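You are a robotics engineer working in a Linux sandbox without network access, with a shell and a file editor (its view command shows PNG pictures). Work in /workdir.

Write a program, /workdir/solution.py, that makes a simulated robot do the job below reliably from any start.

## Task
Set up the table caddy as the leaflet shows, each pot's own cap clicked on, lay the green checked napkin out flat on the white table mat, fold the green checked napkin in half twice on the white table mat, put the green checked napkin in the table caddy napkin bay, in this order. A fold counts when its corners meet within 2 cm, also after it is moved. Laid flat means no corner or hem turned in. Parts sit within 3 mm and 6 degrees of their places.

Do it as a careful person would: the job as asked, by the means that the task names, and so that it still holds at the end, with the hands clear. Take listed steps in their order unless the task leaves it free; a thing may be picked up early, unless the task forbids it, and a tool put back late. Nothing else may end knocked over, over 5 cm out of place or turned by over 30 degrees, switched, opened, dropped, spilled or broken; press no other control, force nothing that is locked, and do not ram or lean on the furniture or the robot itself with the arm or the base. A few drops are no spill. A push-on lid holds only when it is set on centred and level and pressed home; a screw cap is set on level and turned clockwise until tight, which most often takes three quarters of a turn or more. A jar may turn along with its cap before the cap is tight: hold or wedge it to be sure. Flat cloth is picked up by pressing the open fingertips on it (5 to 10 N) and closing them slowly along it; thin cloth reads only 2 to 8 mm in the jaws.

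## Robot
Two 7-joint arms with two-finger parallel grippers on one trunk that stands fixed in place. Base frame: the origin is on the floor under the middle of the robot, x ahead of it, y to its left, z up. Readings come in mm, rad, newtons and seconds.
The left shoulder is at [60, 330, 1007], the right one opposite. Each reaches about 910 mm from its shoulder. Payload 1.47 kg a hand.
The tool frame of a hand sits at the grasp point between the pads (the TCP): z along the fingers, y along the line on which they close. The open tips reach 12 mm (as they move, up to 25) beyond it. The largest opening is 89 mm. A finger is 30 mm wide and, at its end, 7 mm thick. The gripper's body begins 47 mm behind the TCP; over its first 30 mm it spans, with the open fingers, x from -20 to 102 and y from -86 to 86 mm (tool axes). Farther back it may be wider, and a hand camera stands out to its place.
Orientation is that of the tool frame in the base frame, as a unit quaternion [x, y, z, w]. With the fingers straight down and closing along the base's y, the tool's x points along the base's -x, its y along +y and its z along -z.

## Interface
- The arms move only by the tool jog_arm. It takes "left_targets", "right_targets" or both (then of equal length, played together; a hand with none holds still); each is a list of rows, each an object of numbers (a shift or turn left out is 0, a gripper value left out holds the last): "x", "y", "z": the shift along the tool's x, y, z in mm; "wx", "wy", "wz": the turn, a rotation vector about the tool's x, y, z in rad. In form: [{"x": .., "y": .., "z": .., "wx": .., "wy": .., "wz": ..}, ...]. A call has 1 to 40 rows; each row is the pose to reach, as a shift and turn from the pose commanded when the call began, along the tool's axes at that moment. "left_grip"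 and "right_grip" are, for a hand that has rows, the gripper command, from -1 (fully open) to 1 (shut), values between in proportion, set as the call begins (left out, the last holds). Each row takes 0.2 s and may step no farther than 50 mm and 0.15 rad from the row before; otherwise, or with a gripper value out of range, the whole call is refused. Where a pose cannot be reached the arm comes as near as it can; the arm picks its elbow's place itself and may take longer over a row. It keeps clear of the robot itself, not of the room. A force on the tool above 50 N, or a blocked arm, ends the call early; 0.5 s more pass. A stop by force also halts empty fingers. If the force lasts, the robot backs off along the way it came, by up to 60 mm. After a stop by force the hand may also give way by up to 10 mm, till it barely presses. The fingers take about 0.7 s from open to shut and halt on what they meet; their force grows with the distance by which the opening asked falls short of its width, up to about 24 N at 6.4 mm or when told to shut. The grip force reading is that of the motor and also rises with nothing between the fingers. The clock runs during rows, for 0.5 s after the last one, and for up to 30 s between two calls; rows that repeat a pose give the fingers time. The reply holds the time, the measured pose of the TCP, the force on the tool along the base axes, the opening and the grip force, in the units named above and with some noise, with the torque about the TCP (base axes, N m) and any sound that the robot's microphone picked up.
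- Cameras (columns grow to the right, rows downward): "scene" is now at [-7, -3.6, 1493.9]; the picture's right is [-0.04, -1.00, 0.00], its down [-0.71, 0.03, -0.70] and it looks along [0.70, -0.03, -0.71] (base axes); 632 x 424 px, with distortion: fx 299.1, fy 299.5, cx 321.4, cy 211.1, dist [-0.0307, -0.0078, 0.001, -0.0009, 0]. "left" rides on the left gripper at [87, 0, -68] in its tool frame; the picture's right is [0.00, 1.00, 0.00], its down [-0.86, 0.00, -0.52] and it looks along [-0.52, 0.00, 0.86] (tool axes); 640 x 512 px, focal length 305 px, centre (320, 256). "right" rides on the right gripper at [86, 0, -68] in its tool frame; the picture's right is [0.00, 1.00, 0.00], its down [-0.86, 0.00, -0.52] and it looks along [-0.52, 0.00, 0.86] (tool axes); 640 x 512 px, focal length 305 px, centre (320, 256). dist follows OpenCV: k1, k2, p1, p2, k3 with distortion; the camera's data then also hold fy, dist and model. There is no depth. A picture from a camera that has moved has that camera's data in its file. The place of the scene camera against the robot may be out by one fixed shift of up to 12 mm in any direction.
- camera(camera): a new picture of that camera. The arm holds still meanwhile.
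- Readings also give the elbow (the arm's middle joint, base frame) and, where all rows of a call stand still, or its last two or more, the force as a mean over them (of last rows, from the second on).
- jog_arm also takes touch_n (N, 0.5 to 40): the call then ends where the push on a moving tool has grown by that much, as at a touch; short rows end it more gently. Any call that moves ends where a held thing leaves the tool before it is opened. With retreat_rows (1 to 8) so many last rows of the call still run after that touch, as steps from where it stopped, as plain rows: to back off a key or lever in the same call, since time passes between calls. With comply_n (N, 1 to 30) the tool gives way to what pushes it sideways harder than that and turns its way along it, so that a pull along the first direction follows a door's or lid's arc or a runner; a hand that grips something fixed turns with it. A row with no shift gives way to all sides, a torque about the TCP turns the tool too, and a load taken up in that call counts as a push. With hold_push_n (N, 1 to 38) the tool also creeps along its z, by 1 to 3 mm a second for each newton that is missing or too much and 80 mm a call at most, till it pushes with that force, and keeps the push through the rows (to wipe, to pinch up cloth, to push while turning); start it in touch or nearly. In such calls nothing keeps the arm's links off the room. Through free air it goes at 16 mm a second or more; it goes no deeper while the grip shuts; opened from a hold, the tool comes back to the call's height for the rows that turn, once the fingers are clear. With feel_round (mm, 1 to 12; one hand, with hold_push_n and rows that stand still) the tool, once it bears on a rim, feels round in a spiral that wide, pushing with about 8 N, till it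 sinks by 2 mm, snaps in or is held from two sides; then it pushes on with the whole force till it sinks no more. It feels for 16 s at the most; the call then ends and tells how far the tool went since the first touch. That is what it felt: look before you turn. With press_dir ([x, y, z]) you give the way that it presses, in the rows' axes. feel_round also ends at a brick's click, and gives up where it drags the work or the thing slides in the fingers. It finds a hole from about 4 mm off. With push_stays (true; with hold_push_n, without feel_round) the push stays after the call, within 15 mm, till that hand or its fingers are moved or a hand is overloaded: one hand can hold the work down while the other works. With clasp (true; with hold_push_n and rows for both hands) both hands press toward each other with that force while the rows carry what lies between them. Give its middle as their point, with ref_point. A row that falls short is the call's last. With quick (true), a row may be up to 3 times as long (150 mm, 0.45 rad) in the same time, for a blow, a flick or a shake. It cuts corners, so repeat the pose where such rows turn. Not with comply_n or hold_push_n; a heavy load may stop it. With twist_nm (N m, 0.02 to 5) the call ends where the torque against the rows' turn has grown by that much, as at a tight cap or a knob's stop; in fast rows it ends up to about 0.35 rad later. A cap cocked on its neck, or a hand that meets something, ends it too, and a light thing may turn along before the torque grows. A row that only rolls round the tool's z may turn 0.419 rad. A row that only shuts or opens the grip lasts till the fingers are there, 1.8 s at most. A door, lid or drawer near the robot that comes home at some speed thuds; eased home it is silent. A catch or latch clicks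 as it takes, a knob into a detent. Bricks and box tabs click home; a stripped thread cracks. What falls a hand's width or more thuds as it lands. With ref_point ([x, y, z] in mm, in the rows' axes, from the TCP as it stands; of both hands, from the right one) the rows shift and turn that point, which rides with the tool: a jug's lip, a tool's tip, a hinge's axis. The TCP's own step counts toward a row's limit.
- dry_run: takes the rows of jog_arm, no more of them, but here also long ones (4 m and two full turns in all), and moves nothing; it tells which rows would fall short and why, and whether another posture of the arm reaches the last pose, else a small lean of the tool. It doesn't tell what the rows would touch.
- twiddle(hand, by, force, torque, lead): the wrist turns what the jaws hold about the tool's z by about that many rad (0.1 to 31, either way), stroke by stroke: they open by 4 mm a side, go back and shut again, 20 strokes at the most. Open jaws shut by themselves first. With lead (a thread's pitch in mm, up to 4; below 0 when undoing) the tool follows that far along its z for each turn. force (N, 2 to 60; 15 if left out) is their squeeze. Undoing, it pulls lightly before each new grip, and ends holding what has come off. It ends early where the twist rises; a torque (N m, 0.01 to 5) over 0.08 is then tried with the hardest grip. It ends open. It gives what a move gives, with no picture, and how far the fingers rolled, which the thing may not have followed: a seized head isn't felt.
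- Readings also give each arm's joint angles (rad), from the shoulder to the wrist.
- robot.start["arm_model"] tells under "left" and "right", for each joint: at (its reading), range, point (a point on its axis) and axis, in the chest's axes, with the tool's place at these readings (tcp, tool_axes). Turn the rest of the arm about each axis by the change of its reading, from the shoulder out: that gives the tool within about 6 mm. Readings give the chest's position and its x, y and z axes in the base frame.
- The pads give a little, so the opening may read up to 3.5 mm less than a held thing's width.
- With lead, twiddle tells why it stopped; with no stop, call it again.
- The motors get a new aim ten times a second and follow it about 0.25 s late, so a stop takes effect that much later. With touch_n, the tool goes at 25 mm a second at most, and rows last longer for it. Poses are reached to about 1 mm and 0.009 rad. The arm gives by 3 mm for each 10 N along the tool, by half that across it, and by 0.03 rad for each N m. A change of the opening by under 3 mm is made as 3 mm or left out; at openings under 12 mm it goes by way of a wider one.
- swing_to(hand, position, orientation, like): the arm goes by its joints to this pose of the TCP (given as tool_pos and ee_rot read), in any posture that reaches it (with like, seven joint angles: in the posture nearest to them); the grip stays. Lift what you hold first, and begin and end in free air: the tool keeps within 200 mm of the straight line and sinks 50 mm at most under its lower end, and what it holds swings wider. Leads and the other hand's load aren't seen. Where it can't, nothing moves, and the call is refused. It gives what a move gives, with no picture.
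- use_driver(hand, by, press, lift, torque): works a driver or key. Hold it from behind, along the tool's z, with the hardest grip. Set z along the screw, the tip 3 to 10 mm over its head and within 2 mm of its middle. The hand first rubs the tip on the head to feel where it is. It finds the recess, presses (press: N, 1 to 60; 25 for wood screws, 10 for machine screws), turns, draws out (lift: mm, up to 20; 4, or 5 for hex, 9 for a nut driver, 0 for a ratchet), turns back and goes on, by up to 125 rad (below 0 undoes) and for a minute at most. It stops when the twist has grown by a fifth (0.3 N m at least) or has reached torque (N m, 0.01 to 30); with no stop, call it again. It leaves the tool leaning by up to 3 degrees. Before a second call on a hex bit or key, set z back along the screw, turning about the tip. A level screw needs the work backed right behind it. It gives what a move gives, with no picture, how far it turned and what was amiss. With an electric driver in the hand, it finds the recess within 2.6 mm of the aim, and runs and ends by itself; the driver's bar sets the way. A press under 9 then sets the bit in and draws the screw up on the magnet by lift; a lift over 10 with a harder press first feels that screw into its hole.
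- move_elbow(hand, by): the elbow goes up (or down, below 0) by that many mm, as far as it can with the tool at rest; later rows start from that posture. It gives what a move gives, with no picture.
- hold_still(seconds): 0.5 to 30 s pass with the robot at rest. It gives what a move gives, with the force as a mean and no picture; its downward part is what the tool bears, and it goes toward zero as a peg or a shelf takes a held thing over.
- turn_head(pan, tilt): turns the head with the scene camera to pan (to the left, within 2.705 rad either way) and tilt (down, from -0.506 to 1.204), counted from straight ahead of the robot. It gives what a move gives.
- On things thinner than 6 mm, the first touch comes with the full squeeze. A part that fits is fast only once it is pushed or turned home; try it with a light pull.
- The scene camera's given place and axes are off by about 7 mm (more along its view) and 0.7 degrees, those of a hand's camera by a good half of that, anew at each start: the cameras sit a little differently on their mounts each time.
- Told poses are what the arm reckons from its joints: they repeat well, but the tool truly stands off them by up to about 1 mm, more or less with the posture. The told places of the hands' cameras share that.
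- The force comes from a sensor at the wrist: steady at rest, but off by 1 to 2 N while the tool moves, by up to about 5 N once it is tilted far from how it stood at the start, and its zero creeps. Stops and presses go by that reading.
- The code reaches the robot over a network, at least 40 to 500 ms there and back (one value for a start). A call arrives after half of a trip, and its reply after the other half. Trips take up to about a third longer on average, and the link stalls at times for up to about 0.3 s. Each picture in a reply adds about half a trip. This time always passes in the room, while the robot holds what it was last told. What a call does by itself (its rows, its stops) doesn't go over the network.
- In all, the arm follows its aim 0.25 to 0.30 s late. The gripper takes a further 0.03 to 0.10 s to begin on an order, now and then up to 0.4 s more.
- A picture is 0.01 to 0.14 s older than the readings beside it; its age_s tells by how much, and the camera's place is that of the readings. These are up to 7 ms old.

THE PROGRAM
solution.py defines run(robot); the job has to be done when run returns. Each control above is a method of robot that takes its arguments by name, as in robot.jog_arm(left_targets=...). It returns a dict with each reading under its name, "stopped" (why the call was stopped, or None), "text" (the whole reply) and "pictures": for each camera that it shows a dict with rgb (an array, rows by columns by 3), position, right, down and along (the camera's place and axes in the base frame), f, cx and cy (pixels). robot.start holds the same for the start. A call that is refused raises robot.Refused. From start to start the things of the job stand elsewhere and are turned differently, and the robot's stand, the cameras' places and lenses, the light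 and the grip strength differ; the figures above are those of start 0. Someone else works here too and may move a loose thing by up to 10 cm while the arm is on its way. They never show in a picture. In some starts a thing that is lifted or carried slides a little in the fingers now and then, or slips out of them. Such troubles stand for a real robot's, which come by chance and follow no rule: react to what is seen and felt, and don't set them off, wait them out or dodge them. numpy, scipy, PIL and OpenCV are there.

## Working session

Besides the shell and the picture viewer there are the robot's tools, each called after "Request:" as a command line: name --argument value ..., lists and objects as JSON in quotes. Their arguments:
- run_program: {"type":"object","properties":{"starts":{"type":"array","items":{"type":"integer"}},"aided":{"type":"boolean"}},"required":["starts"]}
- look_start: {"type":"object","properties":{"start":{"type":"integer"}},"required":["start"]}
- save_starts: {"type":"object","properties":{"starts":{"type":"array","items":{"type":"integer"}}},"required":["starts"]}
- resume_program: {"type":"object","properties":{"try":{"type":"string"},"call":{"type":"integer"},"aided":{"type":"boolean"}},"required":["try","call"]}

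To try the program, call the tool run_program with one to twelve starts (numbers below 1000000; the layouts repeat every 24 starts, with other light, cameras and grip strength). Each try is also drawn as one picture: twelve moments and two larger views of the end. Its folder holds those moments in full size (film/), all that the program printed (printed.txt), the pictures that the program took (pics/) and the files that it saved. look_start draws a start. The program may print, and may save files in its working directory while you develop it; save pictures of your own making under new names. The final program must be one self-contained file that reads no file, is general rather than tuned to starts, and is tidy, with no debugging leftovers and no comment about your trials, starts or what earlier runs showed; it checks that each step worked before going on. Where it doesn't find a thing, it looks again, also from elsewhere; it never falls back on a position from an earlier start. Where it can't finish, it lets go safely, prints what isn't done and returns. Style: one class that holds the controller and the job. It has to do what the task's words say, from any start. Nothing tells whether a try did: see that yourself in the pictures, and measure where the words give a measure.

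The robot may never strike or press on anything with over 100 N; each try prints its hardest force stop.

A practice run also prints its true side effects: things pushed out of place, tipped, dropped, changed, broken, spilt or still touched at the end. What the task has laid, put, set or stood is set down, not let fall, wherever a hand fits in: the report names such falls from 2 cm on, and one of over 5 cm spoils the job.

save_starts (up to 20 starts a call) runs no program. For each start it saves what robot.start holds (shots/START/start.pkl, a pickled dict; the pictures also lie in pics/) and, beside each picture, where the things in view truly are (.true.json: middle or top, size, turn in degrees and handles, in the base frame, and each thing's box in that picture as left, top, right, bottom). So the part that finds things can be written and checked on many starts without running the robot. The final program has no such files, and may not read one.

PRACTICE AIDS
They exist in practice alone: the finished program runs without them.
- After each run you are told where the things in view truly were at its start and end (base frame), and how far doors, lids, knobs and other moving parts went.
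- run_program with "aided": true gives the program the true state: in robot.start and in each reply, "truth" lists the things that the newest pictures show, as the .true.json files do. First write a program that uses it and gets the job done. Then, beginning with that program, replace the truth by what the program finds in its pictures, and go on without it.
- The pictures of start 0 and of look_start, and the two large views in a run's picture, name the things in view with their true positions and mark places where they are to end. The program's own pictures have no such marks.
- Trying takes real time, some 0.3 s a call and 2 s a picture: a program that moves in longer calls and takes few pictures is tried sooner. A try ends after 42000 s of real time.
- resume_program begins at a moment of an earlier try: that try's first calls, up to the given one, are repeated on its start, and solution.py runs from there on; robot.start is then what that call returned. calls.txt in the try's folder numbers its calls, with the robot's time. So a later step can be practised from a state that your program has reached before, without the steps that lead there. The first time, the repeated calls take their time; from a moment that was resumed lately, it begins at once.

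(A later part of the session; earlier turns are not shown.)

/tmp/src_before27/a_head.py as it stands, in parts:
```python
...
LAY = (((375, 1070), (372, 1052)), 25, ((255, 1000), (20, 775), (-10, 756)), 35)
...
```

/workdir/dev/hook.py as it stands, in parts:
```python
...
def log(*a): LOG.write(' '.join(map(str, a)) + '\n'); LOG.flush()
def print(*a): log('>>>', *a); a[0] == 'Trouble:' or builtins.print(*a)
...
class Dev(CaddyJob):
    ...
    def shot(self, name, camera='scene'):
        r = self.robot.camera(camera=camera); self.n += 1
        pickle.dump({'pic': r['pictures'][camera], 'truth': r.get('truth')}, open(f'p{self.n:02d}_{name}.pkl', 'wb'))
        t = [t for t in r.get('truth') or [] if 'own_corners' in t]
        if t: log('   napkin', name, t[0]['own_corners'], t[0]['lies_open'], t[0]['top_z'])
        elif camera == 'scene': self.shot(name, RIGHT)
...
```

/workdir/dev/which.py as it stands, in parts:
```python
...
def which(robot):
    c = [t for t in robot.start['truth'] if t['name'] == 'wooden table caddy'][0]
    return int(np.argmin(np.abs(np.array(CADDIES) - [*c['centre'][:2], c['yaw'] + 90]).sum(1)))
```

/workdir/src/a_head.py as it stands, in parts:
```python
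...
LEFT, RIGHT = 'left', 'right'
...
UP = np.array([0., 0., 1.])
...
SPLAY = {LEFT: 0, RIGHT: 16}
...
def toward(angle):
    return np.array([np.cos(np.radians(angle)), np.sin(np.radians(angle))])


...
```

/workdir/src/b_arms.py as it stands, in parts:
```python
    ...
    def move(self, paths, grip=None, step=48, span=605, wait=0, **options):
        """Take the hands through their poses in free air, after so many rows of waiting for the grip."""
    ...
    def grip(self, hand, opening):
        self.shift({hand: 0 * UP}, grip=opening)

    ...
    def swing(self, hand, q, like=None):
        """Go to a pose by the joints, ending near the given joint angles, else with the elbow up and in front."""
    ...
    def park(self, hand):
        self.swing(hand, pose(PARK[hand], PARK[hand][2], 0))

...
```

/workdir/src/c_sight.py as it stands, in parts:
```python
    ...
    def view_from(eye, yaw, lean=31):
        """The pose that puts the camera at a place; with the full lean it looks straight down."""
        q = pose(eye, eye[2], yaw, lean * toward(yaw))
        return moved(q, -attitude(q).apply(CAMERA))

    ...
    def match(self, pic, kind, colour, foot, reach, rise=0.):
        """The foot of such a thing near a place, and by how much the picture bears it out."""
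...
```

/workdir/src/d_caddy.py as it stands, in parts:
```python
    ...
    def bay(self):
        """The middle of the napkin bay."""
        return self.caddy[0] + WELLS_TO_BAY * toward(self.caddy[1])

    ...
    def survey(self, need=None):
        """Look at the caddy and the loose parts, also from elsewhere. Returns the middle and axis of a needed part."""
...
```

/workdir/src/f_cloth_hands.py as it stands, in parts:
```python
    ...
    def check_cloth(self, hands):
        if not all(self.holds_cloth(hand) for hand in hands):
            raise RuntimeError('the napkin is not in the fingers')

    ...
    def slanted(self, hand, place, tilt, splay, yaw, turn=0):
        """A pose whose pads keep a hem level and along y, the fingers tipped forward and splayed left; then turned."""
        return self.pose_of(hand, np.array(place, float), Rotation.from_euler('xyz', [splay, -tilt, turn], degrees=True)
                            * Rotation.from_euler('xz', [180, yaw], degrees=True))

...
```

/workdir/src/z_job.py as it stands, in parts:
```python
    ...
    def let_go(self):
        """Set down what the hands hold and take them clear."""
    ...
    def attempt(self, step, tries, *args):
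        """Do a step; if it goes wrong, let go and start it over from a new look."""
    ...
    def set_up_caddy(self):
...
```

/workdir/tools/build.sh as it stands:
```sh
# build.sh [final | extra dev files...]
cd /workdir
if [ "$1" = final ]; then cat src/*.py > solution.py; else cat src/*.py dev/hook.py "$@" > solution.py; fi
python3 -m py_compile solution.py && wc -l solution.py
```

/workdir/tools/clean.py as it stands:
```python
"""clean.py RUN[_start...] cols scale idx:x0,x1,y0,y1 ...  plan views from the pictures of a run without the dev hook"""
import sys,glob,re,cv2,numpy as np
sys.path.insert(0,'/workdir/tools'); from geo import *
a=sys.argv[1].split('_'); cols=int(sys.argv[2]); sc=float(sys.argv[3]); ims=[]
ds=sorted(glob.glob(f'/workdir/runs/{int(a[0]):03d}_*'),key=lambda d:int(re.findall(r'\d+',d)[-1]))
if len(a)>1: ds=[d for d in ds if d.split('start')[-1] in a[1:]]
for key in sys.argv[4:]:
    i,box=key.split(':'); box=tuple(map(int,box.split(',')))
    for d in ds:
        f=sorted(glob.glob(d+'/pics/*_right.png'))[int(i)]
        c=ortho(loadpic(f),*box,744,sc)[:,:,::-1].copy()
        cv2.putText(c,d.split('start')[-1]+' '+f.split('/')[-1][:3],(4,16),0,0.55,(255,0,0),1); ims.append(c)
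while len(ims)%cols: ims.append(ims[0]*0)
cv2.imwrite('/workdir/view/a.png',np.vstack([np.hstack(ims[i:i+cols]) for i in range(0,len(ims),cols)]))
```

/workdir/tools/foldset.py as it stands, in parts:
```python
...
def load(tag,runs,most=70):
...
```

View /workdir/view/b.png

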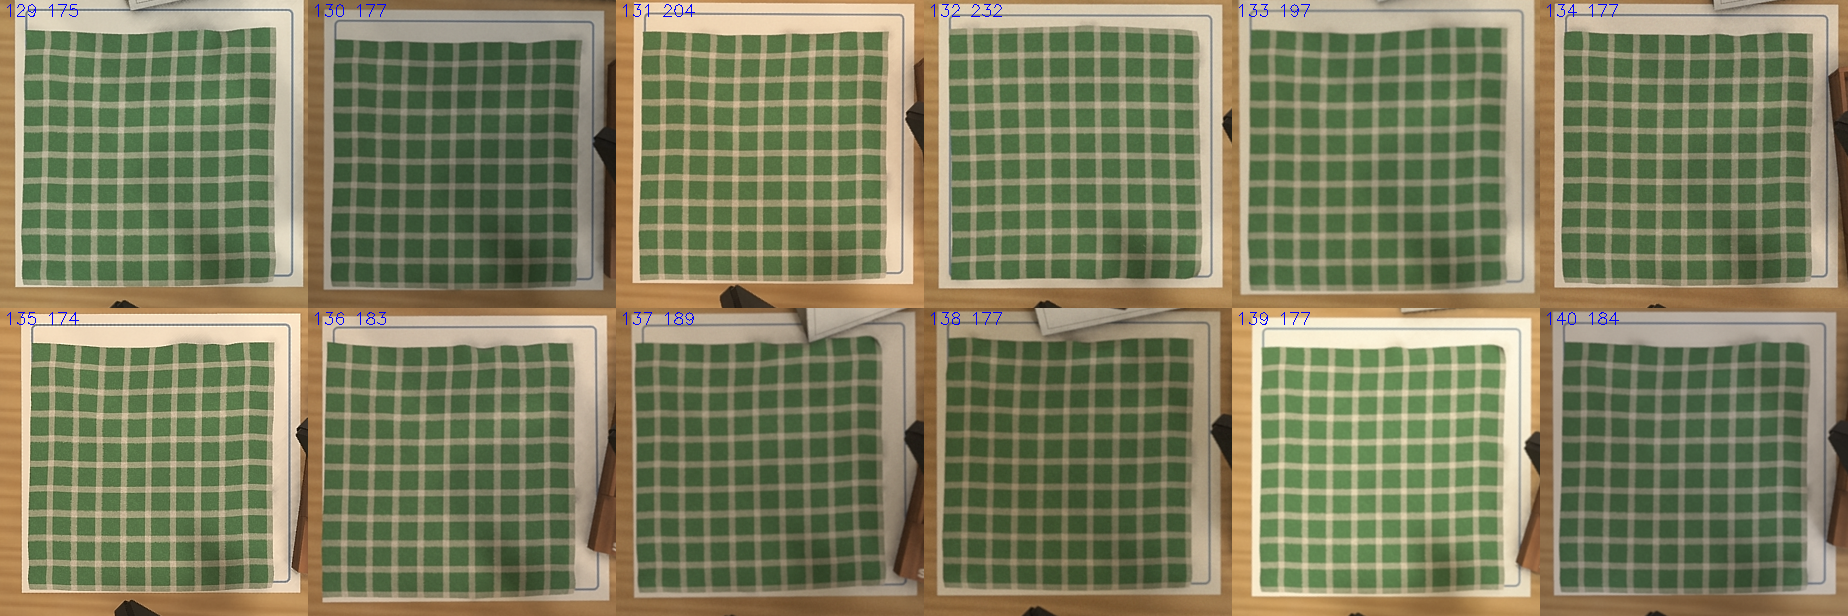

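View /workdir/view/c.png

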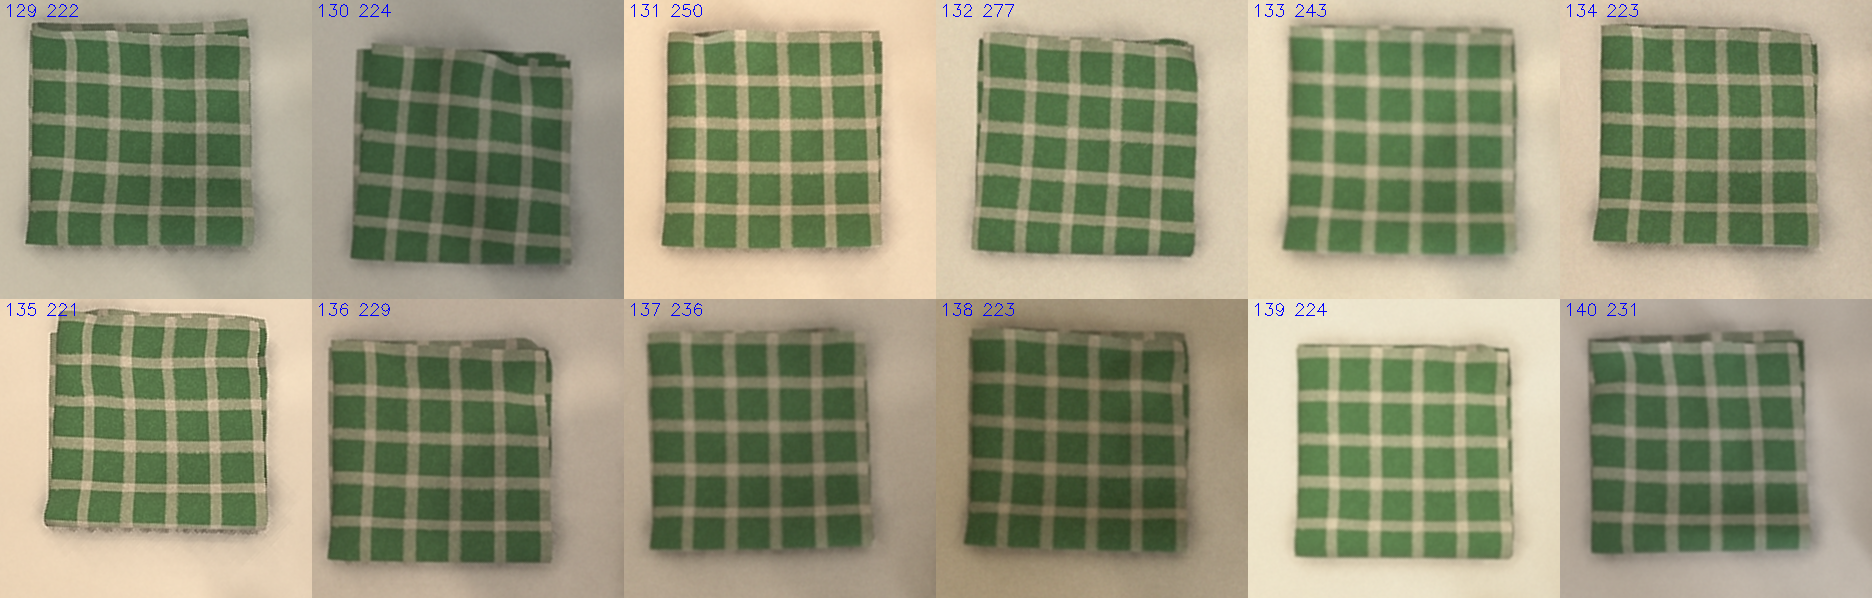

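View /workdir/view/a.png

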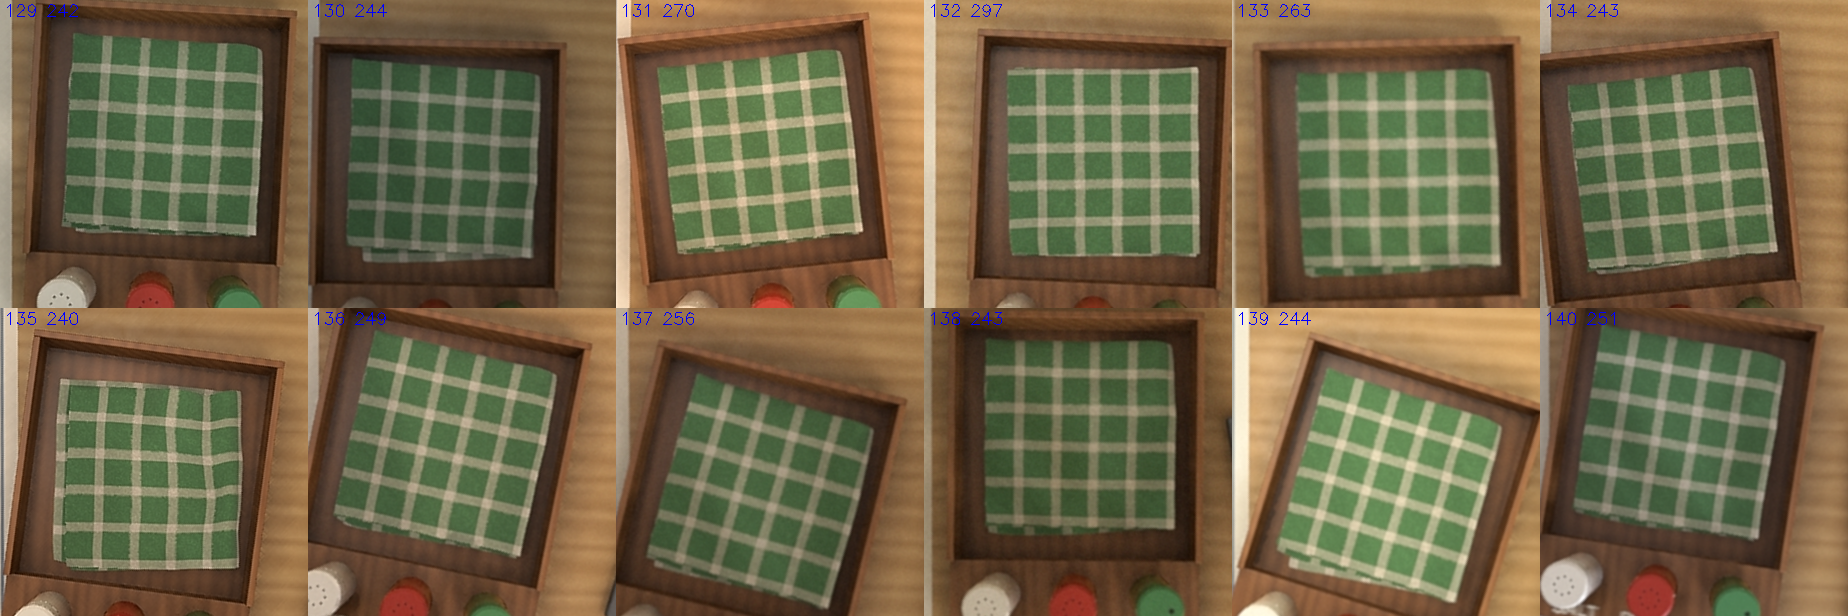

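```bash
cd /workdir
cat > tools/baysh.py <<'E'
import sys,glob,re,ast,pickle,numpy as np
def tw(a): return np.array([np.cos(np.radians(a)),np.sin(np.radians(a))])
f=lambda v:','.join(f'{x:3.0f}' for x in np.ravel(v))
R=[]
for run in sys.argv[1:]:
  for d in sorted(glob.glob(f'/workdir/runs/{int(run):03d}_*'),key=lambda d:int(re.findall(r'\d+',d)[-1])):
    K={}; W=None
    for l in open(d+'/log.txt'):
        m=re.match(r'\s+look (p\d+_\S+)',l)
        if m: name=m[1]
        m=re.match(r'#\d+ t=\d+ shift<scoop r\[(.*?)\] w=(\S+)',l)
        if m: W=m[2]; Y=eval(m[1])
        m=re.match(r'\s+napkin (\S+) (\[\[.*\]\]) (\S+) (\S+)',l)
        if not m: continue
        K[m[1]]=np.array(ast.literal_eval(m[2]))
        if m[1]=='end':
            T={t['name']:t for t in pickle.load(open(f'{d}/{name}.pkl','rb'))['truth']}; a=T['table caddy napkin bay']['yaw']+90
            E=K['end'][:,:2]@np.array([tw(a),tw(a+90)]).T; M=K['edge'][:,[1,0]]; H=K['put_in_bay']
            E=E-E.mean(0); M=M-M.mean(0); D=np.linalg.norm(K['end'][:,None]-K['end'][None],axis=2).max()
            print(f"{run}/{d.split('start')[-1]:>3} yaw{a:4.0f} w {W} x: mat {f(M[:,0])} bay {f(E[:,0])} | y: mat {f(M[:,1])} bay {f(E[:,1])} hangz {f(H[:,2]-H[:,2].mean())} z {f(K['end'][:,2]-746)} = {D:.0f}")
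            if D<30: R.append(np.r_[M[:,0],E[:,0],M[:,1],E[:,1]])
            break
R=np.array(R); print(R.mean(0).round(1).reshape(4,4)); print(R.std(0).round(1).reshape(4,4))
E
python3 tools/baysh.py 31 36 37 38 | cut -c1-190; cat dev/c9.py
```

```text
31/ 61 yaw   1 w 3.6 x: mat   4, -0, -2, -0 bay  -4, -1,  3,  3 | y: mat  -3,  3,  1, -1 bay  -5,  0,  4,  1 hangz   4, -2, -4,  1 z   1,  1,  5,  6 = 12
31/ 64 yaw -12 w 4.0 x: mat   3, -1, -2,  0 bay  -3, -5,  3,  4 | y: mat  -7,  6,  0,  0 bay  -5, -0,  3,  2 hangz   7, -3, -4, -1 z   1,  1,  2,  3 = 10
31/ 65 yaw -14 w 3.5 x: mat  -0, -2,  0,  2 bay -21,-21, 20, 22 | y: mat  -8, 14, -4, -0 bay  -8, -2,  6,  4 hangz   6, -2, -4,  0 z   1,  1,  2,  3 = 44
31/ 66 yaw  -1 w 3.5 x: mat  -4, -2,  2,  4 bay  -8, -2,  4,  5 | y: mat  -3,  1,  1,  2 bay  -7, -1,  5,  4 hangz   5, -0, -3, -1 z   1,  1,  1,  2 = 17
31/ 68 yaw  -9 w 2.8 x: mat   2,  1,  0, -4 bay  -3,  3, -0,  0 | y: mat -10, 12,  7,-10 bay  -8,  6,  6, -4 hangz   8, -8, -5,  5 z   1,  1,  2,  3 = 14
31/ 70 yaw  -2 w 3.6 x: mat   2,  2, -4, -0 bay  -2, -2,  1,  4 | y: mat  -4,  2,  0,  2 bay  -4, -3,  4,  2 hangz   7, -1, -4, -1 z   1,  2,  2,  3 = 9
31/ 71 yaw   1 w 3.6 x: mat  -4, -0,  2,  2 bay  -7, -4,  7,  5 | y: mat  -5,  6, -2,  0 bay  -9,  3,  4,  2 hangz   4, -2, -2, -0 z   1,  1,  5,  5 = 20
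36/ 93 yaw  -5 w 3.6 x: mat   3, -0, -2, -0 bay  -5, -1,  0,  6 | y: mat   0,  6, -2, -4 bay  -4,  1,  3, -0 hangz   3, -3, -3,  3 z   1,  1,  2,  3 = 12
36/ 94 yaw  -2 w 2.7 x: mat   2,  4, -4, -2 bay  -7,  3,  1,  3 | y: mat   0,  9, -6, -3 bay  -8,  7,  3, -1 hangz   5, -7, -1,  2 z   1,  1,  4,  5 = 18
36/ 95 yaw   1 w 3.5 x: mat  -2,  2, -1,  1 bay  -8,  0,  3,  4 | y: mat  -8,  8, -1,  2 bay  -9,  3,  4,  1 hangz   6, -6, -2,  2 z   1,  1,  2,  3 = 17
36/ 96 yaw  -6 w 3.6 x: mat   0,  2, -3,  0 bay  -4, -4,  4,  4 | y: mat  -6, 10, -2, -1 bay  -4,  1,  2,  0 hangz   8, -6, -2,  0 z   1,  1,  4,  5 = 10
36/ 97 yaw  12 w 3.6 x: mat   2,  4, -4, -2 bay   3,  2, -3, -3 | y: mat   1,  6, -3, -3 bay   1, -5,  5, -1 hangz   4, -2, -3,  2 z   1, 16, 18, 19 = 19
36/ 98 yaw  -8 w 3.5 x: mat  -2,  2, -2,  0 bay  -8, -2,  4,  7 | y: mat  -8,  8, -1,  1 bay  -6, -0,  4,  2 hangz   6, -4, -2,  0 z   1,  3,  3,  5 = 18
36/ 99 yaw -11 w 3.6 x: mat   0,  4, -3, -2 bay  -1,  0,  1, -0 | y: mat  -5,  5, -1,  1 bay  -4, -0,  3,  1 hangz   5, -1, -4,  0 z   1,  7,  8,  8 = 10
36/100 yaw   7 w 2.9 x: mat  -0,  2, -2,  0 bay  -2,  1,  3, -1 | y: mat -35,-14, 24, 26 bay  -4,  5,  5, -6 hangz   4,-10, -2,  8 z   1,  1,  2,  4 = 12
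36/101 yaw  -1 w 3.6 x: mat   4,  2, -4, -0 bay  -8,  0,  3,  4 | y: mat  -1,  4, -1, -1 bay  -6,  2,  4,  0 hangz   6, -3, -4,  0 z   1,  3,  4,  5 = 16
36/102 yaw   6 w 3.4 x: mat   8,  3, -7, -5 bay  -4, -0,  1,  3 | y: mat   3,  5, -4, -5 bay  -4, -0,  4,  0 hangz   4, -2, -4,  2 z   1,  2,  2,  3 = 9
36/104 yaw   8 w 3.5 x: mat   8,  0, -5, -4 bay  -4,  2,  0,  2 | y: mat  -0,  2, -2, -0 bay  -5,  2,  3,  0 hangz   4,  0, -3, -1 z   1,  1,  2,  3 = 9
37/106 yaw  -8 w 3.6 x: mat  -3,  2,  2, -0 bay  -0, -2, -3,  5 | y: mat  -2,  5, -1, -3 bay   4,  0, -6,  1 hangz  -3, -2,  6, -0 z   2,  1,  1,  4 = 11
37/107 yaw   6 w 3.2 x: mat  -4, -2, -5, 11 bay -10, -4,  3, 11 | y: mat  -2, 14, -2,-10 bay  -6,  6,  5, -5 hangz   3, -8, -2,  6 z   1,  1,  2, 16 = 26
37/108 yaw  -3 w 3.6 x: mat   2,  4, -4, -2 bay  -3,  1,  2,  1 | y: mat  -4,  6, -4,  2 bay  -6,  1,  3,  2 hangz   5, -4, -1,  0 z   1,  1,  2,  3 = 10
37/109 yaw   1 w 3.6 x: mat   5, -3, -3,  1 bay  -3, -1, -0,  4 | y: mat  -2, -1,  1,  2 bay  -5, -0,  3,  3 hangz   4, -1, -2, -1 z   1,  1,  2,  4 = 11
37/111 yaw  -6 w 2.9 x: mat   1, -1,  0,  0 bay  -4, -1,  1,  3 | y: mat   4, -7,  8, -4 bay   0, -9,  5,  4 hangz   2, 10, -7, -5 z   9,  1,  4,  7 = 15
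37/112 yaw -12 w 3.1 x: mat  -4,  4, -2,  2 bay  -6,  2,  2,  2 | y: mat  -7,  9, -3,  2 bay  -9,  4,  6, -0 hangz   7, -5, -5,  2 z   1,  3,  4,  5 = 17
37/113 yaw -14 w 3.6 x: mat  10,  3, -5, -7 bay  -1, -0,  2,  0 | y: mat  -6,  9, -3, -1 bay  -5,  4,  4, -3 hangz   9, -4, -8,  2 z   1,  1, 11, 12 = 14
37/114 yaw  -1 w 3.6 x: mat  -1, -1,  0,  2 bay  -6,  1,  2,  3 | y: mat  -8,  4, -0,  4 bay  -8,  2,  4,  2 hangz   6, -2, -4, -0 z   1,  6,  7,  8 = 16
37/116 yaw  -9 w 3.2 x: mat  -2,  0,  0,  2 bay  -5, -3,  4,  4 | y: mat  -6,  0,  1,  4 bay  -6, -2,  5,  3 hangz   6, -0, -4, -0 z   1,  1,  2,  3 = 14
38/117 yaw  -5 w 3.6 x: mat   1,  5, -3, -4 bay  -8,  6,  0,  2 | y: mat   0, -0,  0, -0 bay  -3, -9,  7,  5 hangz   4,  4, -6, -2 z   1,  7,  4,  7 = 17
38/118 yaw  -2 w 3.6 x: mat   2,  5, -3, -3 bay  -5,  2,  1,  1 | y: mat  -1,  4, -2, -0 bay  -5,  0,  3,  2 hangz   3, -1, -2,  1 z   1,  1,  2,  3 = 10
38/119 yaw  -1 w 3.2 x: mat   2,  0, -2, -0 bay  -2, -0,  1,  2 | y: mat  -1,  6, -5, -1 bay  -5,  1,  3,  1 hangz   4, -4, -0,  1 z   1,  1,  2,  3 = 8
38/121 yaw  12 w 2.9 x: mat  -2, -2,  1,  4 bay  -6,  4,  1,  1 | y: mat  -0,  8, -4, -2 bay  -8,  5,  4, -1 hangz   4, -4, -2,  2 z   1,  1,  1,  3 = 17
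38/122 yaw  -8 w 3.5 x: mat   4,  1, -3, -1 bay  -5,  0,  1,  3 | y: mat   0,  3, -2, -1 bay  -4,  1,  2,  1 hangz   5, -0, -3, -1 z   1,  1,  2,  3 = 10
38/123 yaw -10 w 3.7 x: mat   2, -1, -2,  0 bay  -3, -2, -0,  5 | y: mat   1,  4,  1, -5 bay  -4,  0,  4, -0 hangz   4, -2, -4,  2 z   1,  4,  5,  5 = 10
38/124 yaw   7 w 3.6 x: mat  -1,  4, -3, -1 bay  -7,  0,  3,  3 | y: mat  -6, 10, -4, -0 bay -10,  4,  5,  2 hangz   7, -6, -4,  2 z   1,  1,  1,  4 = 18
38/125 yaw   0 w 3.1 x: mat  -2,  2, -0,  0 bay  -7, -2,  4,  4 | y: mat  -7,  8, -1,  0 bay  -6,  1,  4,  2 hangz   7, -3, -2, -1 z   1,  2,  2,  3 = 15
38/126 yaw   8 w 3.5 x: mat   3,  1, -3, -1 bay  -1, -2, -1,  3 | y: mat  -1,  5, -3, -0 bay  -6,  0,  3,  3 hangz  10, -4, -3, -2 z   1,  1,  2,  3 = 10
38/127 yaw  19 w 3.9 x: mat   3,  2, -3, -1 bay  -3, -0,  1,  2 | y: mat  -1,  6, -2, -3 bay  -6,  2,  3,  1 hangz   6, -3, -2, -0 z   1,  1,  2,  3 = 9
38/128 yaw   8 w 4.0 x: mat  -2,  0,  0,  1 bay  -4, -5,  4,  5 | y: mat  -6,  4,  2,  2 bay  -7, -1,  4,  3 hangz   9, -2, -5, -3 z   1,  2,  2,  3 = 14
[[ 1.1  1.2 -2.1 -0.2]
 [-4.5 -0.4  1.7  3.1]
 [-3.9  4.7 -0.4 -0.3]
 [-5.2  0.8  3.6  0.8]]
[[3.3 2.1 2.  2.9]
 [2.8 2.4 2.  2.4]
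 [6.2 5.  4.9 5.3]
 [2.7 3.4 1.9 2.3]]
# whole job; overhang variants; several lays into the bay without letting go; then a forced redo from the bay up to 'flat'
class Enough(Exception): pass
LAYS = {
 'A': [(240, 975, 20), (270, 925, 25), (250, 895, 25), (170, 860, 25), (90, 815, 28), (20, 790, 28), (-56, 768, 28)],
 'B': [(150, 975, 20), (150, 895, 22), (110, 890, 25), (70, 872, 28), (30, 846, 28), (-5, 812, 28), (-35, 785, 28), (-56, 768, 28)],
 'C': [(150, 975, 25), (150, 900, 35), (110, 893, 40), (70, 874, 42), (30, 848, 42), (-5, 814, 42), (-35, 787, 42), (-56, 770, 42)],
 'D': [(240, 975, 25), (270, 928, 35), (250, 897, 40), (170, 860, 42), (90, 815, 42), (20, 790, 42), (-56, 770, 42)],
 'E': [(150, 975, 10), (150, 893, 12), (110, 888, 12), (70, 870, 12), (30, 845, 12), (-5, 812, 12), (-35, 785, 12), (-56, 766, 12)]}
def main(job):
    k = which(job.robot) % 12; G = globals(); mock = type(job.robot).__name__ == 'Mock'
    G['HEM_OVERHANG'] = (26., 29.)[k // 6]; G['FETCH_OPENING'] = (33, 38, 44)[k % 3]; force = (7, 4)[k // 3 % 2]
    order = [('BCDEA', 'ADECB', 'DEABC', 'CABED')[k % 4]][0]
    log('   VAR', k, HEM_OVERHANG, FETCH_OPENING, force, order)
    if mock: job.stretch = lambda most: (Dev.stretch(job, most), 300)[1]; job.shot = lambda *a: None
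    rng = np.random.default_rng(k)
    todo = {('pot', COLOURS[rng.integers(3)])} if k in (1, 9) else {('cap', COLOURS[rng.integers(3)])} if k in (5, 6) else set()
    seat, survey, lie = job.seat_part, job.survey, job.lie
    def seat_part(kind, colour, turn):
        if (kind, colour) in todo:
            todo.remove((kind, colour)); start = job.held_foot(); goal = job.slot(COLOURS.index(colour))
            xy = start[:2] + (goal[:2] - start[:2]) * rng.uniform(0.1, 0.7); xy[0] = max(xy[0], 635)
            job.carry(xy, job.at(RIGHT)[3] + 30, 56 if kind == 'pot' else 74)
            q = job.at(RIGHT); yaw = q[3] + rng.uniform(-40, 40)
            job.move({RIGHT: [pose(q, q[2] + 5, yaw, rng.choice([-1, 1]) * rng.uniform(20, 35) * toward(yaw))]}, span=None)
            job.shift({RIGHT: (0, 30, 0)}, 2, 58); log('   DROPPED', kind, colour)
            raise RuntimeError('dropped')
        return seat(kind, colour, turn)
    def capped(need=None):
        if need and job.n > 62: raise Enough()
        return survey(need)
    def logged(pics, kind, colour, middle):
        r = lie(pics, kind, colour, middle); log('   LIE', kind, colour, middle, r and (r[0], np.round(r[1] * 100))); return r
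    job.seat_part, job.survey, job.lie = seat_part, capped, logged
    try:
        if mock: job.park(LEFT); job.swing(RIGHT, job.view_from((660, -340, 1060), -70)); job.survey()
        else: job.set_up_caddy()
    except (Enough, RuntimeError): log('>>> Trouble: CADDY GIVEN UP'); job.let_go(); job.park(RIGHT)
    def check_fold(*a):
        try: Dev.check_fold(job, *a)
        except RuntimeError: log('>>> Trouble: would reject')
    job.check_fold = check_fold
    def trail_into_bay():
        for name in order:
            job.shot('hang' + name); path = LAYS[name]
            job.move({RIGHT: [job.over_bay(*w) for w in path]}, step=25, span=635); job.check_cloth([RIGHT])
            log('   LAY', name, job.bay(), round(job.caddy[1], 1)); job.shot('lay' + name)
            t = path[-1][2]
            if name != order[-1]: job.move({RIGHT: [job.over_bay(*w) for w in ((-56, 800, t), (-20, 900, 20), (30, 975, 15))]}, step=40, span=635)
        job.move({RIGHT: [job.over_bay(-68, 795, t), job.over_bay(-72, 880, t)]}, 30, 25, 635, wait=2)
    job.trail_into_bay = trail_into_bay
    try: job.attempt(job.lay_flat, 2); job.fold_twice(); job.put_in_bay(); log('   DONE')
    except RuntimeError as e: log('>>> Trouble:', e); job.let_go()
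    if job.state['time'] > 900 and not todo: pass
    log('   ROUND'); t0 = job.state['time']
    fetch, press_on, lay_down, call = job.fetch, job.press_on, job.lay_down, job.call
    def soft_fetch(outline):
        job.press_on = lambda hands, f: press_on(hands, force)
        try: fetch(outline)
        finally: job.press_on = press_on
    def shown(hand):
        job.move({hand: [pose(job.at(hand), 1150, job.at(hand)[3]), pose(job.mat - (110, 130), 1190, 60)]}); job.shot('fetched'); lay_down(hand)
    def timed(name, **a):
        if name == 'camera' and job.state['time'] > t0 + 150: call(name, **a); raise Enough()
        return call(name, **a)
    job.fetch, job.lay_down, job.call = soft_fetch, shown, timed
    if mock:
        job.fetch(np.array([[680, -170.], [850, -170], [850, -330], [680, -330]] * 4)); return
    try: job.attempt(job.lay_flat, 2); log('   FLAT AGAIN')
    except (Enough, RuntimeError): log('   ENOUGH')
```

```bash
cd /workdir; cat > tools/hang.py <<'E'
import sys,glob,re,ast,pickle,numpy as np
from scipy.spatial.transform import Rotation
def tw(a): return np.array([np.cos(np.radians(a)),np.sin(np.radians(a))])
f=lambda v:','.join(f'{x:4.0f}' for x in np.ravel(v))
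R=[]
for run in sys.argv[1:]:
  for d in sorted(glob.glob(f'/workdir/runs/{int(run):03d}_*'),key=lambda d:int(re.findall(r'\d+',d)[-1])):
    h=sorted(glob.glob(d+'/p*_put_in_bay.pkl')); e=sorted(glob.glob(d+'/p*_end.pkl'))
    if not h or not e: continue
    H=pickle.load(open(h[0],'rb')); E=pickle.load(open(e[0],'rb'))
    T={t['name']:t for t in E['truth']}; a=T['table caddy napkin bay']['yaw']+90; A=np.array([tw(a),tw(a+90)]).T
    K=[np.array(t['own_corners']) for t in H['truth'] if 'own_corners' in t]
    if not K: continue
    K=K[0]; tip=np.array(H['read']['right_tool_pos'])+24*Rotation.from_quat(H['read']['right_ee_rot']).apply([0,0,1])
    P=(K-tip)[:,:2]@A; Q=(np.array(T['green checked napkin']['own_corners'])[:,:2]-T['table caddy napkin bay']['top'][:2])@A
    print(f"{run}/{d.split('start')[-1]:>3} hang x {f(P[:,0])} y {f(P[:,1])} z {f((K-tip)[:,2])} bay x {f(Q[:,0])} y {f(Q[:,1])}")
    R.append(np.r_[P[:,0],P[:,1],(K-tip)[:,2],Q[:,0],Q[:,1]])
print(np.median(R,0).round(1).reshape(-1,4))
E
python3 tools/hang.py 37 38 | cut -c1-170; python3 tools/multi.py 38_117_118_121_124 4 0.7 raw 'put_in_bay^' 'edge^'; ls runs/036_start93/ | grep -E "hang|lay[A-E]"
```

```text
37/106 hang x  -78, -76, -82, -69 y   20,  16,   8,  31 z -147,-146,-138,-144 bay x  -88, -90, -91, -83 y   75,  72,  66,  73
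37/107 hang x  -80, -80, -78, -58 y    2,  -2,  12,  30 z -135,-146,-140,-132 bay x  -87, -81, -74, -66 y   69,  82,  80,  70
37/108 hang x  -71, -72, -77, -76 y    5,   7,  11,  19 z -140,-149,-146,-145 bay x  -83, -79, -78, -79 y   69,  76,  78,  77
37/109 hang x  -90, -90, -87, -86 y   -6,   1,  19,  20 z -131,-136,-137,-136 bay x  -87, -85, -85, -81 y   69,  73,  76,  77
37/111 hang x  -80, -78, -65, -70 y   15, -18, -11,  -0 z -140,-132,-149,-147 bay x  -79, -75, -74, -72 y   77,  67,  82,  81
37/112 hang x  -73, -64, -66, -67 y   -3,  -2,  10,  17 z -151,-163,-163,-156 bay x  -82, -75, -74, -74 y   79,  91,  94,  88
37/113 hang x  -72, -77, -71, -74 y   -6,  -5,  20,  23 z -139,-152,-156,-146 bay x  -84, -83, -81, -82 y   72,  80,  81,  74
37/114 hang x  -79, -72, -73, -77 y   15,  18,  21,  20 z -145,-153,-156,-152 bay x  -94, -87, -86, -85 y   71,  81,  84,  82
37/116 hang x  -73, -75, -71, -70 y   13,  14,  18,  21 z -142,-148,-152,-148 bay x  -89, -87, -80, -79 y   71,  74,  82,  80
38/117 hang x  -78, -69, -73, -70 y    6,  13,  16,  17 z -137,-136,-146,-143 bay x  -83, -70, -75, -73 y   68,  62,  78,  76
38/118 hang x  -68, -71, -77, -76 y    8,  13,  20,  27 z -138,-142,-143,-140 bay x  -88, -82, -83, -83 y   68,  73,  76,  75
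38/119 hang x  -74, -73, -74, -70 y    4,   5,  17,  17 z -144,-152,-148,-147 bay x  -82, -80, -79, -78 y   75,  81,  82,  80
38/121 hang x  -49, -50, -40, -35 y   37,  39,  43,  49 z -139,-148,-146,-141 bay x  -88, -78, -81, -80 y   71,  84,  83,  78
38/122 hang x  -79, -78, -74, -71 y    8,   9,  20,  20 z -137,-142,-145,-143 bay x  -88, -82, -82, -79 y   71,  76,  77,  77
38/123 hang x  -73, -71, -67, -60 y    6,  10,  22,  17 z -141,-146,-148,-143 bay x  -76, -75, -74, -68 y   70,  74,  77,  73
38/124 hang x  -73, -69, -68, -73 y   -2,  -6,   9,  12 z -140,-153,-151,-145 bay x  -80, -73, -70, -71 y   69,  84,  84,  81
38/125 hang x  -82, -77, -75, -72 y   -1,  -1,  10,  12 z -136,-146,-145,-144 bay x  -90, -85, -79, -79 y   68,  75,  78,  76
38/126 hang x  -87, -82, -79, -75 y    1,  17,  30,  29 z -128,-142,-141,-140 bay x  -79, -80, -79, -75 y   70,  76,  79,  78
38/127 hang x  -98, -92, -81, -84 y    6,  13,  39,  40 z -129,-138,-137,-135 bay x  -74, -71, -70, -68 y   78,  86,  86,  85
38/128 hang x  -78, -71, -65, -63 y    8,  12,  18,  18 z -143,-154,-157,-155 bay x  -75, -75, -66, -66 y   77,  83,  88,  87
[[ -77.7  -73.7  -73.5  -70.7]
 [   5.7    9.5   18.    20.1]
 [-139.4 -146.1 -146.3 -144. ]
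 [ -83.6  -80.3  -78.9  -78.7]
 [  70.9   76.1   80.5   77.8]]
p40_hangA.pkl
p41_layA.pkl
p42_hangD.pkl
p43_layD.pkl
p44_hangE.pkl
p45_layE.pkl
p46_hangC.pkl
p47_layC.pkl
p48_hangB.pkl
p49_layB.pkl
```

View /workdir/view/a.png

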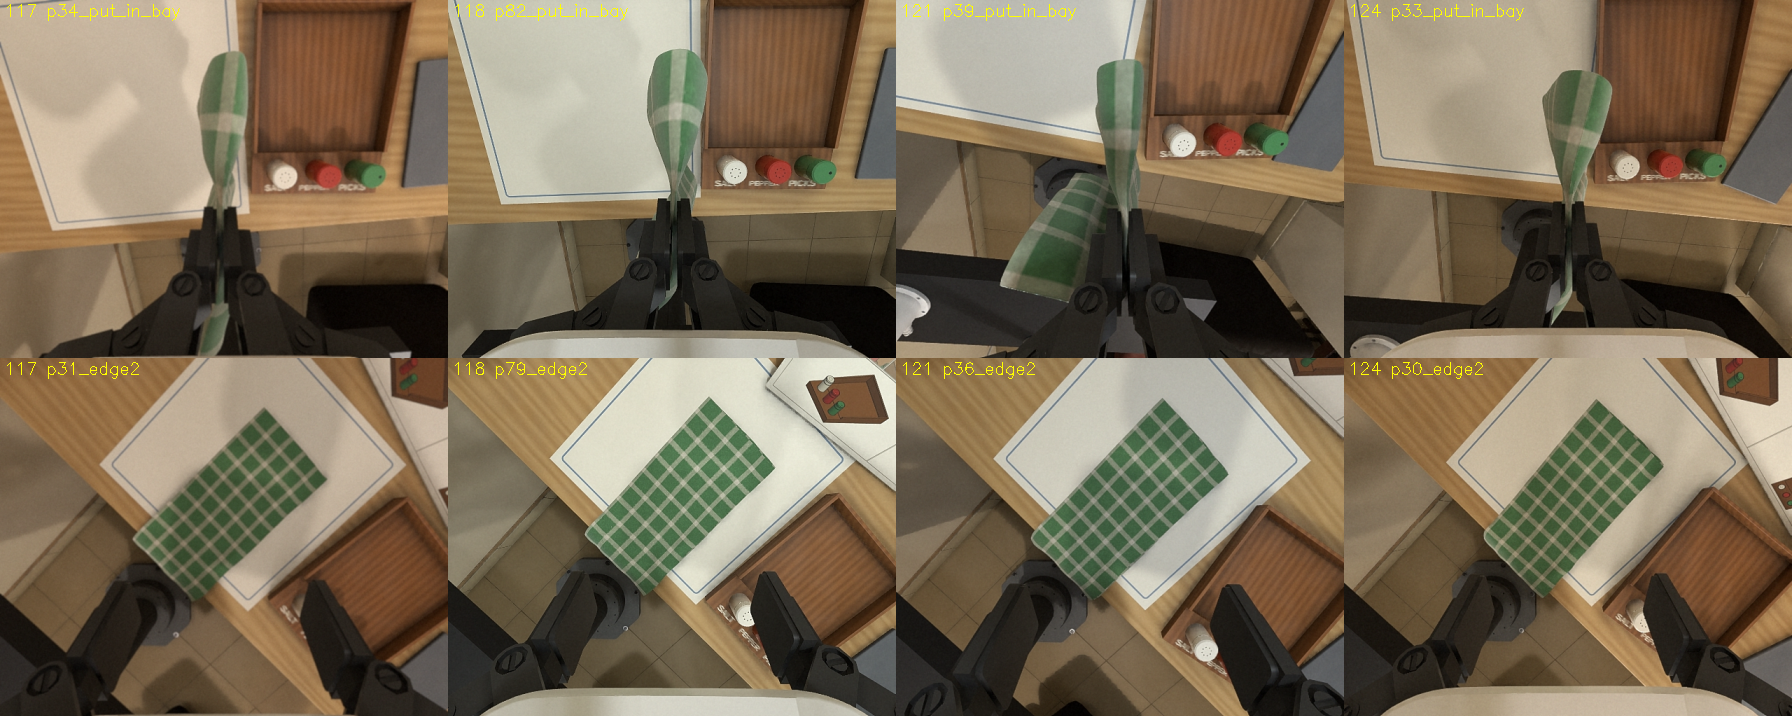

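```bash
cd /workdir; cat dev/which.py; cat > dev/c12.py <<'E'
# whole job; the packet is laid into the bay several times without letting go, in a two-level design
class Enough(Exception): pass
WAY = ((240, 975, 20), (270, 925, 25), (250, 895, 25), (170, 860, 25), (90, 815, 28), (20, 790, 28), (-56, 768, 28))
def main(job):
    k = which(job.robot); mock = type(job.robot).__name__ == 'Mock'
    g = (-14, 0, 14)[k % 3]; log('   VAR', k, 'grasp', g)
    if mock: job.shot = lambda *a: None
    try:
        if mock: job.park(LEFT); job.swing(RIGHT, job.view_from((660, -340, 1060), -70)); job.survey()
        else: job.set_up_caddy()
    except RuntimeError: log('>>> Trouble: CADDY GIVEN UP'); job.let_go(); job.park(RIGHT)
    scoop, call, t0 = job.scoop, job.call, job.state['time']
    job.scoop = lambda places: scoop({h: (p[0] + g * (len(places) == 1), *p[1:]) for h, p in places.items()})
    def at(offset, z, tilt, drift=0, roll=0, yaw=0, more=0):
        inward = job.caddy[1]; fade = np.interp(offset, (-56, 20), (0, 1))
        xy = job.bay() + offset * toward(inward + 90) + (g + drift * (offset + 56) / 326) * toward(inward)
        return job.slanted(RIGHT, np.r_[xy, z], -tilt - more, SPLAY[RIGHT] + roll * fade, 90, inward - 90 + yaw * fade)
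    signs = [(a, b, c, a * b * c * (-1) ** (k // 2), a * b * (-1) ** k) for a in (-1, 1) for b in (-1, 1) for c in (-1, 1)]
    signs = [signs[i] for i in np.random.default_rng(k).permutation(8)]
    def trail_into_bay():
        for i, s in enumerate([(0, 0, 0, 0, 0)] + signs):
            v = (30 * s[0], 8 * s[1], 9 * s[2], {-1: -7, 0: 0, 1: 11}[s[3]]); step = {-1: 15, 0: 25, 1: 38}[s[4]]
            job.move({RIGHT: [at(*w, *v) for w in WAY]}, step=step, span=635); job.check_cloth([RIGHT])
            log('   LAY', list(s), job.bay().tolist(), round(job.caddy[1], 1)); job.shot('lay')
            if i < 8:
                job.move({RIGHT: [at(*w) for w in ((-56, 800, 28), (-20, 900, 20), (30, 975, 15), (160, 1000, 0))]}, step=40, span=635)
        job.move({RIGHT: [at(-68, 795, 28, more=v[3]), at(-72, 880, 28)]}, 30, 25, 635, wait=2)
        job.call('hold_still', seconds=1); job.shot('released'); raise Enough()
    def timed(name, **a):
        if name == 'camera' and job.state['time'] > t0 + 520: call(name, **a); raise Enough()
        return call(name, **a)
    job.trail_into_bay, job.call = trail_into_bay, timed
    try:
        if mock:
            job.edge = 505.; job.grip(RIGHT, 0); job.swing(RIGHT, at(160, 1000, 0)); trail_into_bay()
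        job.attempt(job.do_napkin, 4); log('   DONE')
    except (Enough, RuntimeError) as e: log('   ENOUGH', e)
E
bash tools/build.sh dev/which.py dev/c12.py; R=runs/031_start66; out=$(python3 tools/mock.py 18 $R/p0[123]_*.pkl); echo $out; tail -9 $(echo $out | grep -o '/tmp/[^ ]*')/log.txt | cut -c1-170
```

```text
CADDIES = [(688,-230,-6),(696,-240,12),(729,-226,-8),(700,-219,-10),(713,-215,7),(733,-250,-1),(692,-217,8),(702,-218,19),(725,-229,8),(723,-243,-3),(707,-222,-1),(711,-233,6),(705,-260,-3),(696,-250,1),(698,-219,6),(704,-222,-6),(732,-216,-12),(688,-218,-14),(731,-244,-1),(696,-233,-15),(739,-227,-9),(723,-235,-5),(706,-224,-2),(719,-264,1)]
def which(robot):
    c = [t for t in robot.start['truth'] if t['name'] == 'wooden table caddy'][0]
    return int(np.argmin(np.abs(np.array(CADDIES) - [*c['centre'][:2], c['yaw'] + 90]).sum(1)))
1596 solution.py
ok 26 calls 90.2 s /tmp/tmpap9r0j8h warn []
#24 t=74 move r[753,-84,1000,-1,16,0] w=2.0 Fz=0.0 e=-281
#25 t=78 move r[750,-300,768,-4,17,20] w=2.0 Fz=0.0 e=-496
   LAY [1, 1, 1, -1, 1] [764.7879407203213, -244.07770451622764] -0.8
#26 t=80 move r[753,-84,1000,-1,16,0] w=2.0 Fz=0.0 e=-282
#27 t=88 move r[750,-300,768,-6,18,38] w=2.0 Fz=0.0 e=-535
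   LAY [-1, 1, 1, 1, -1] [764.7879407203213, -244.07770451622764] -0.8
#28 t=90 move r[750,-316,880,-5,17,27] w=30.0 Fz=0.0 e=-516
#29 t=90 main
   ENOUGH 
```

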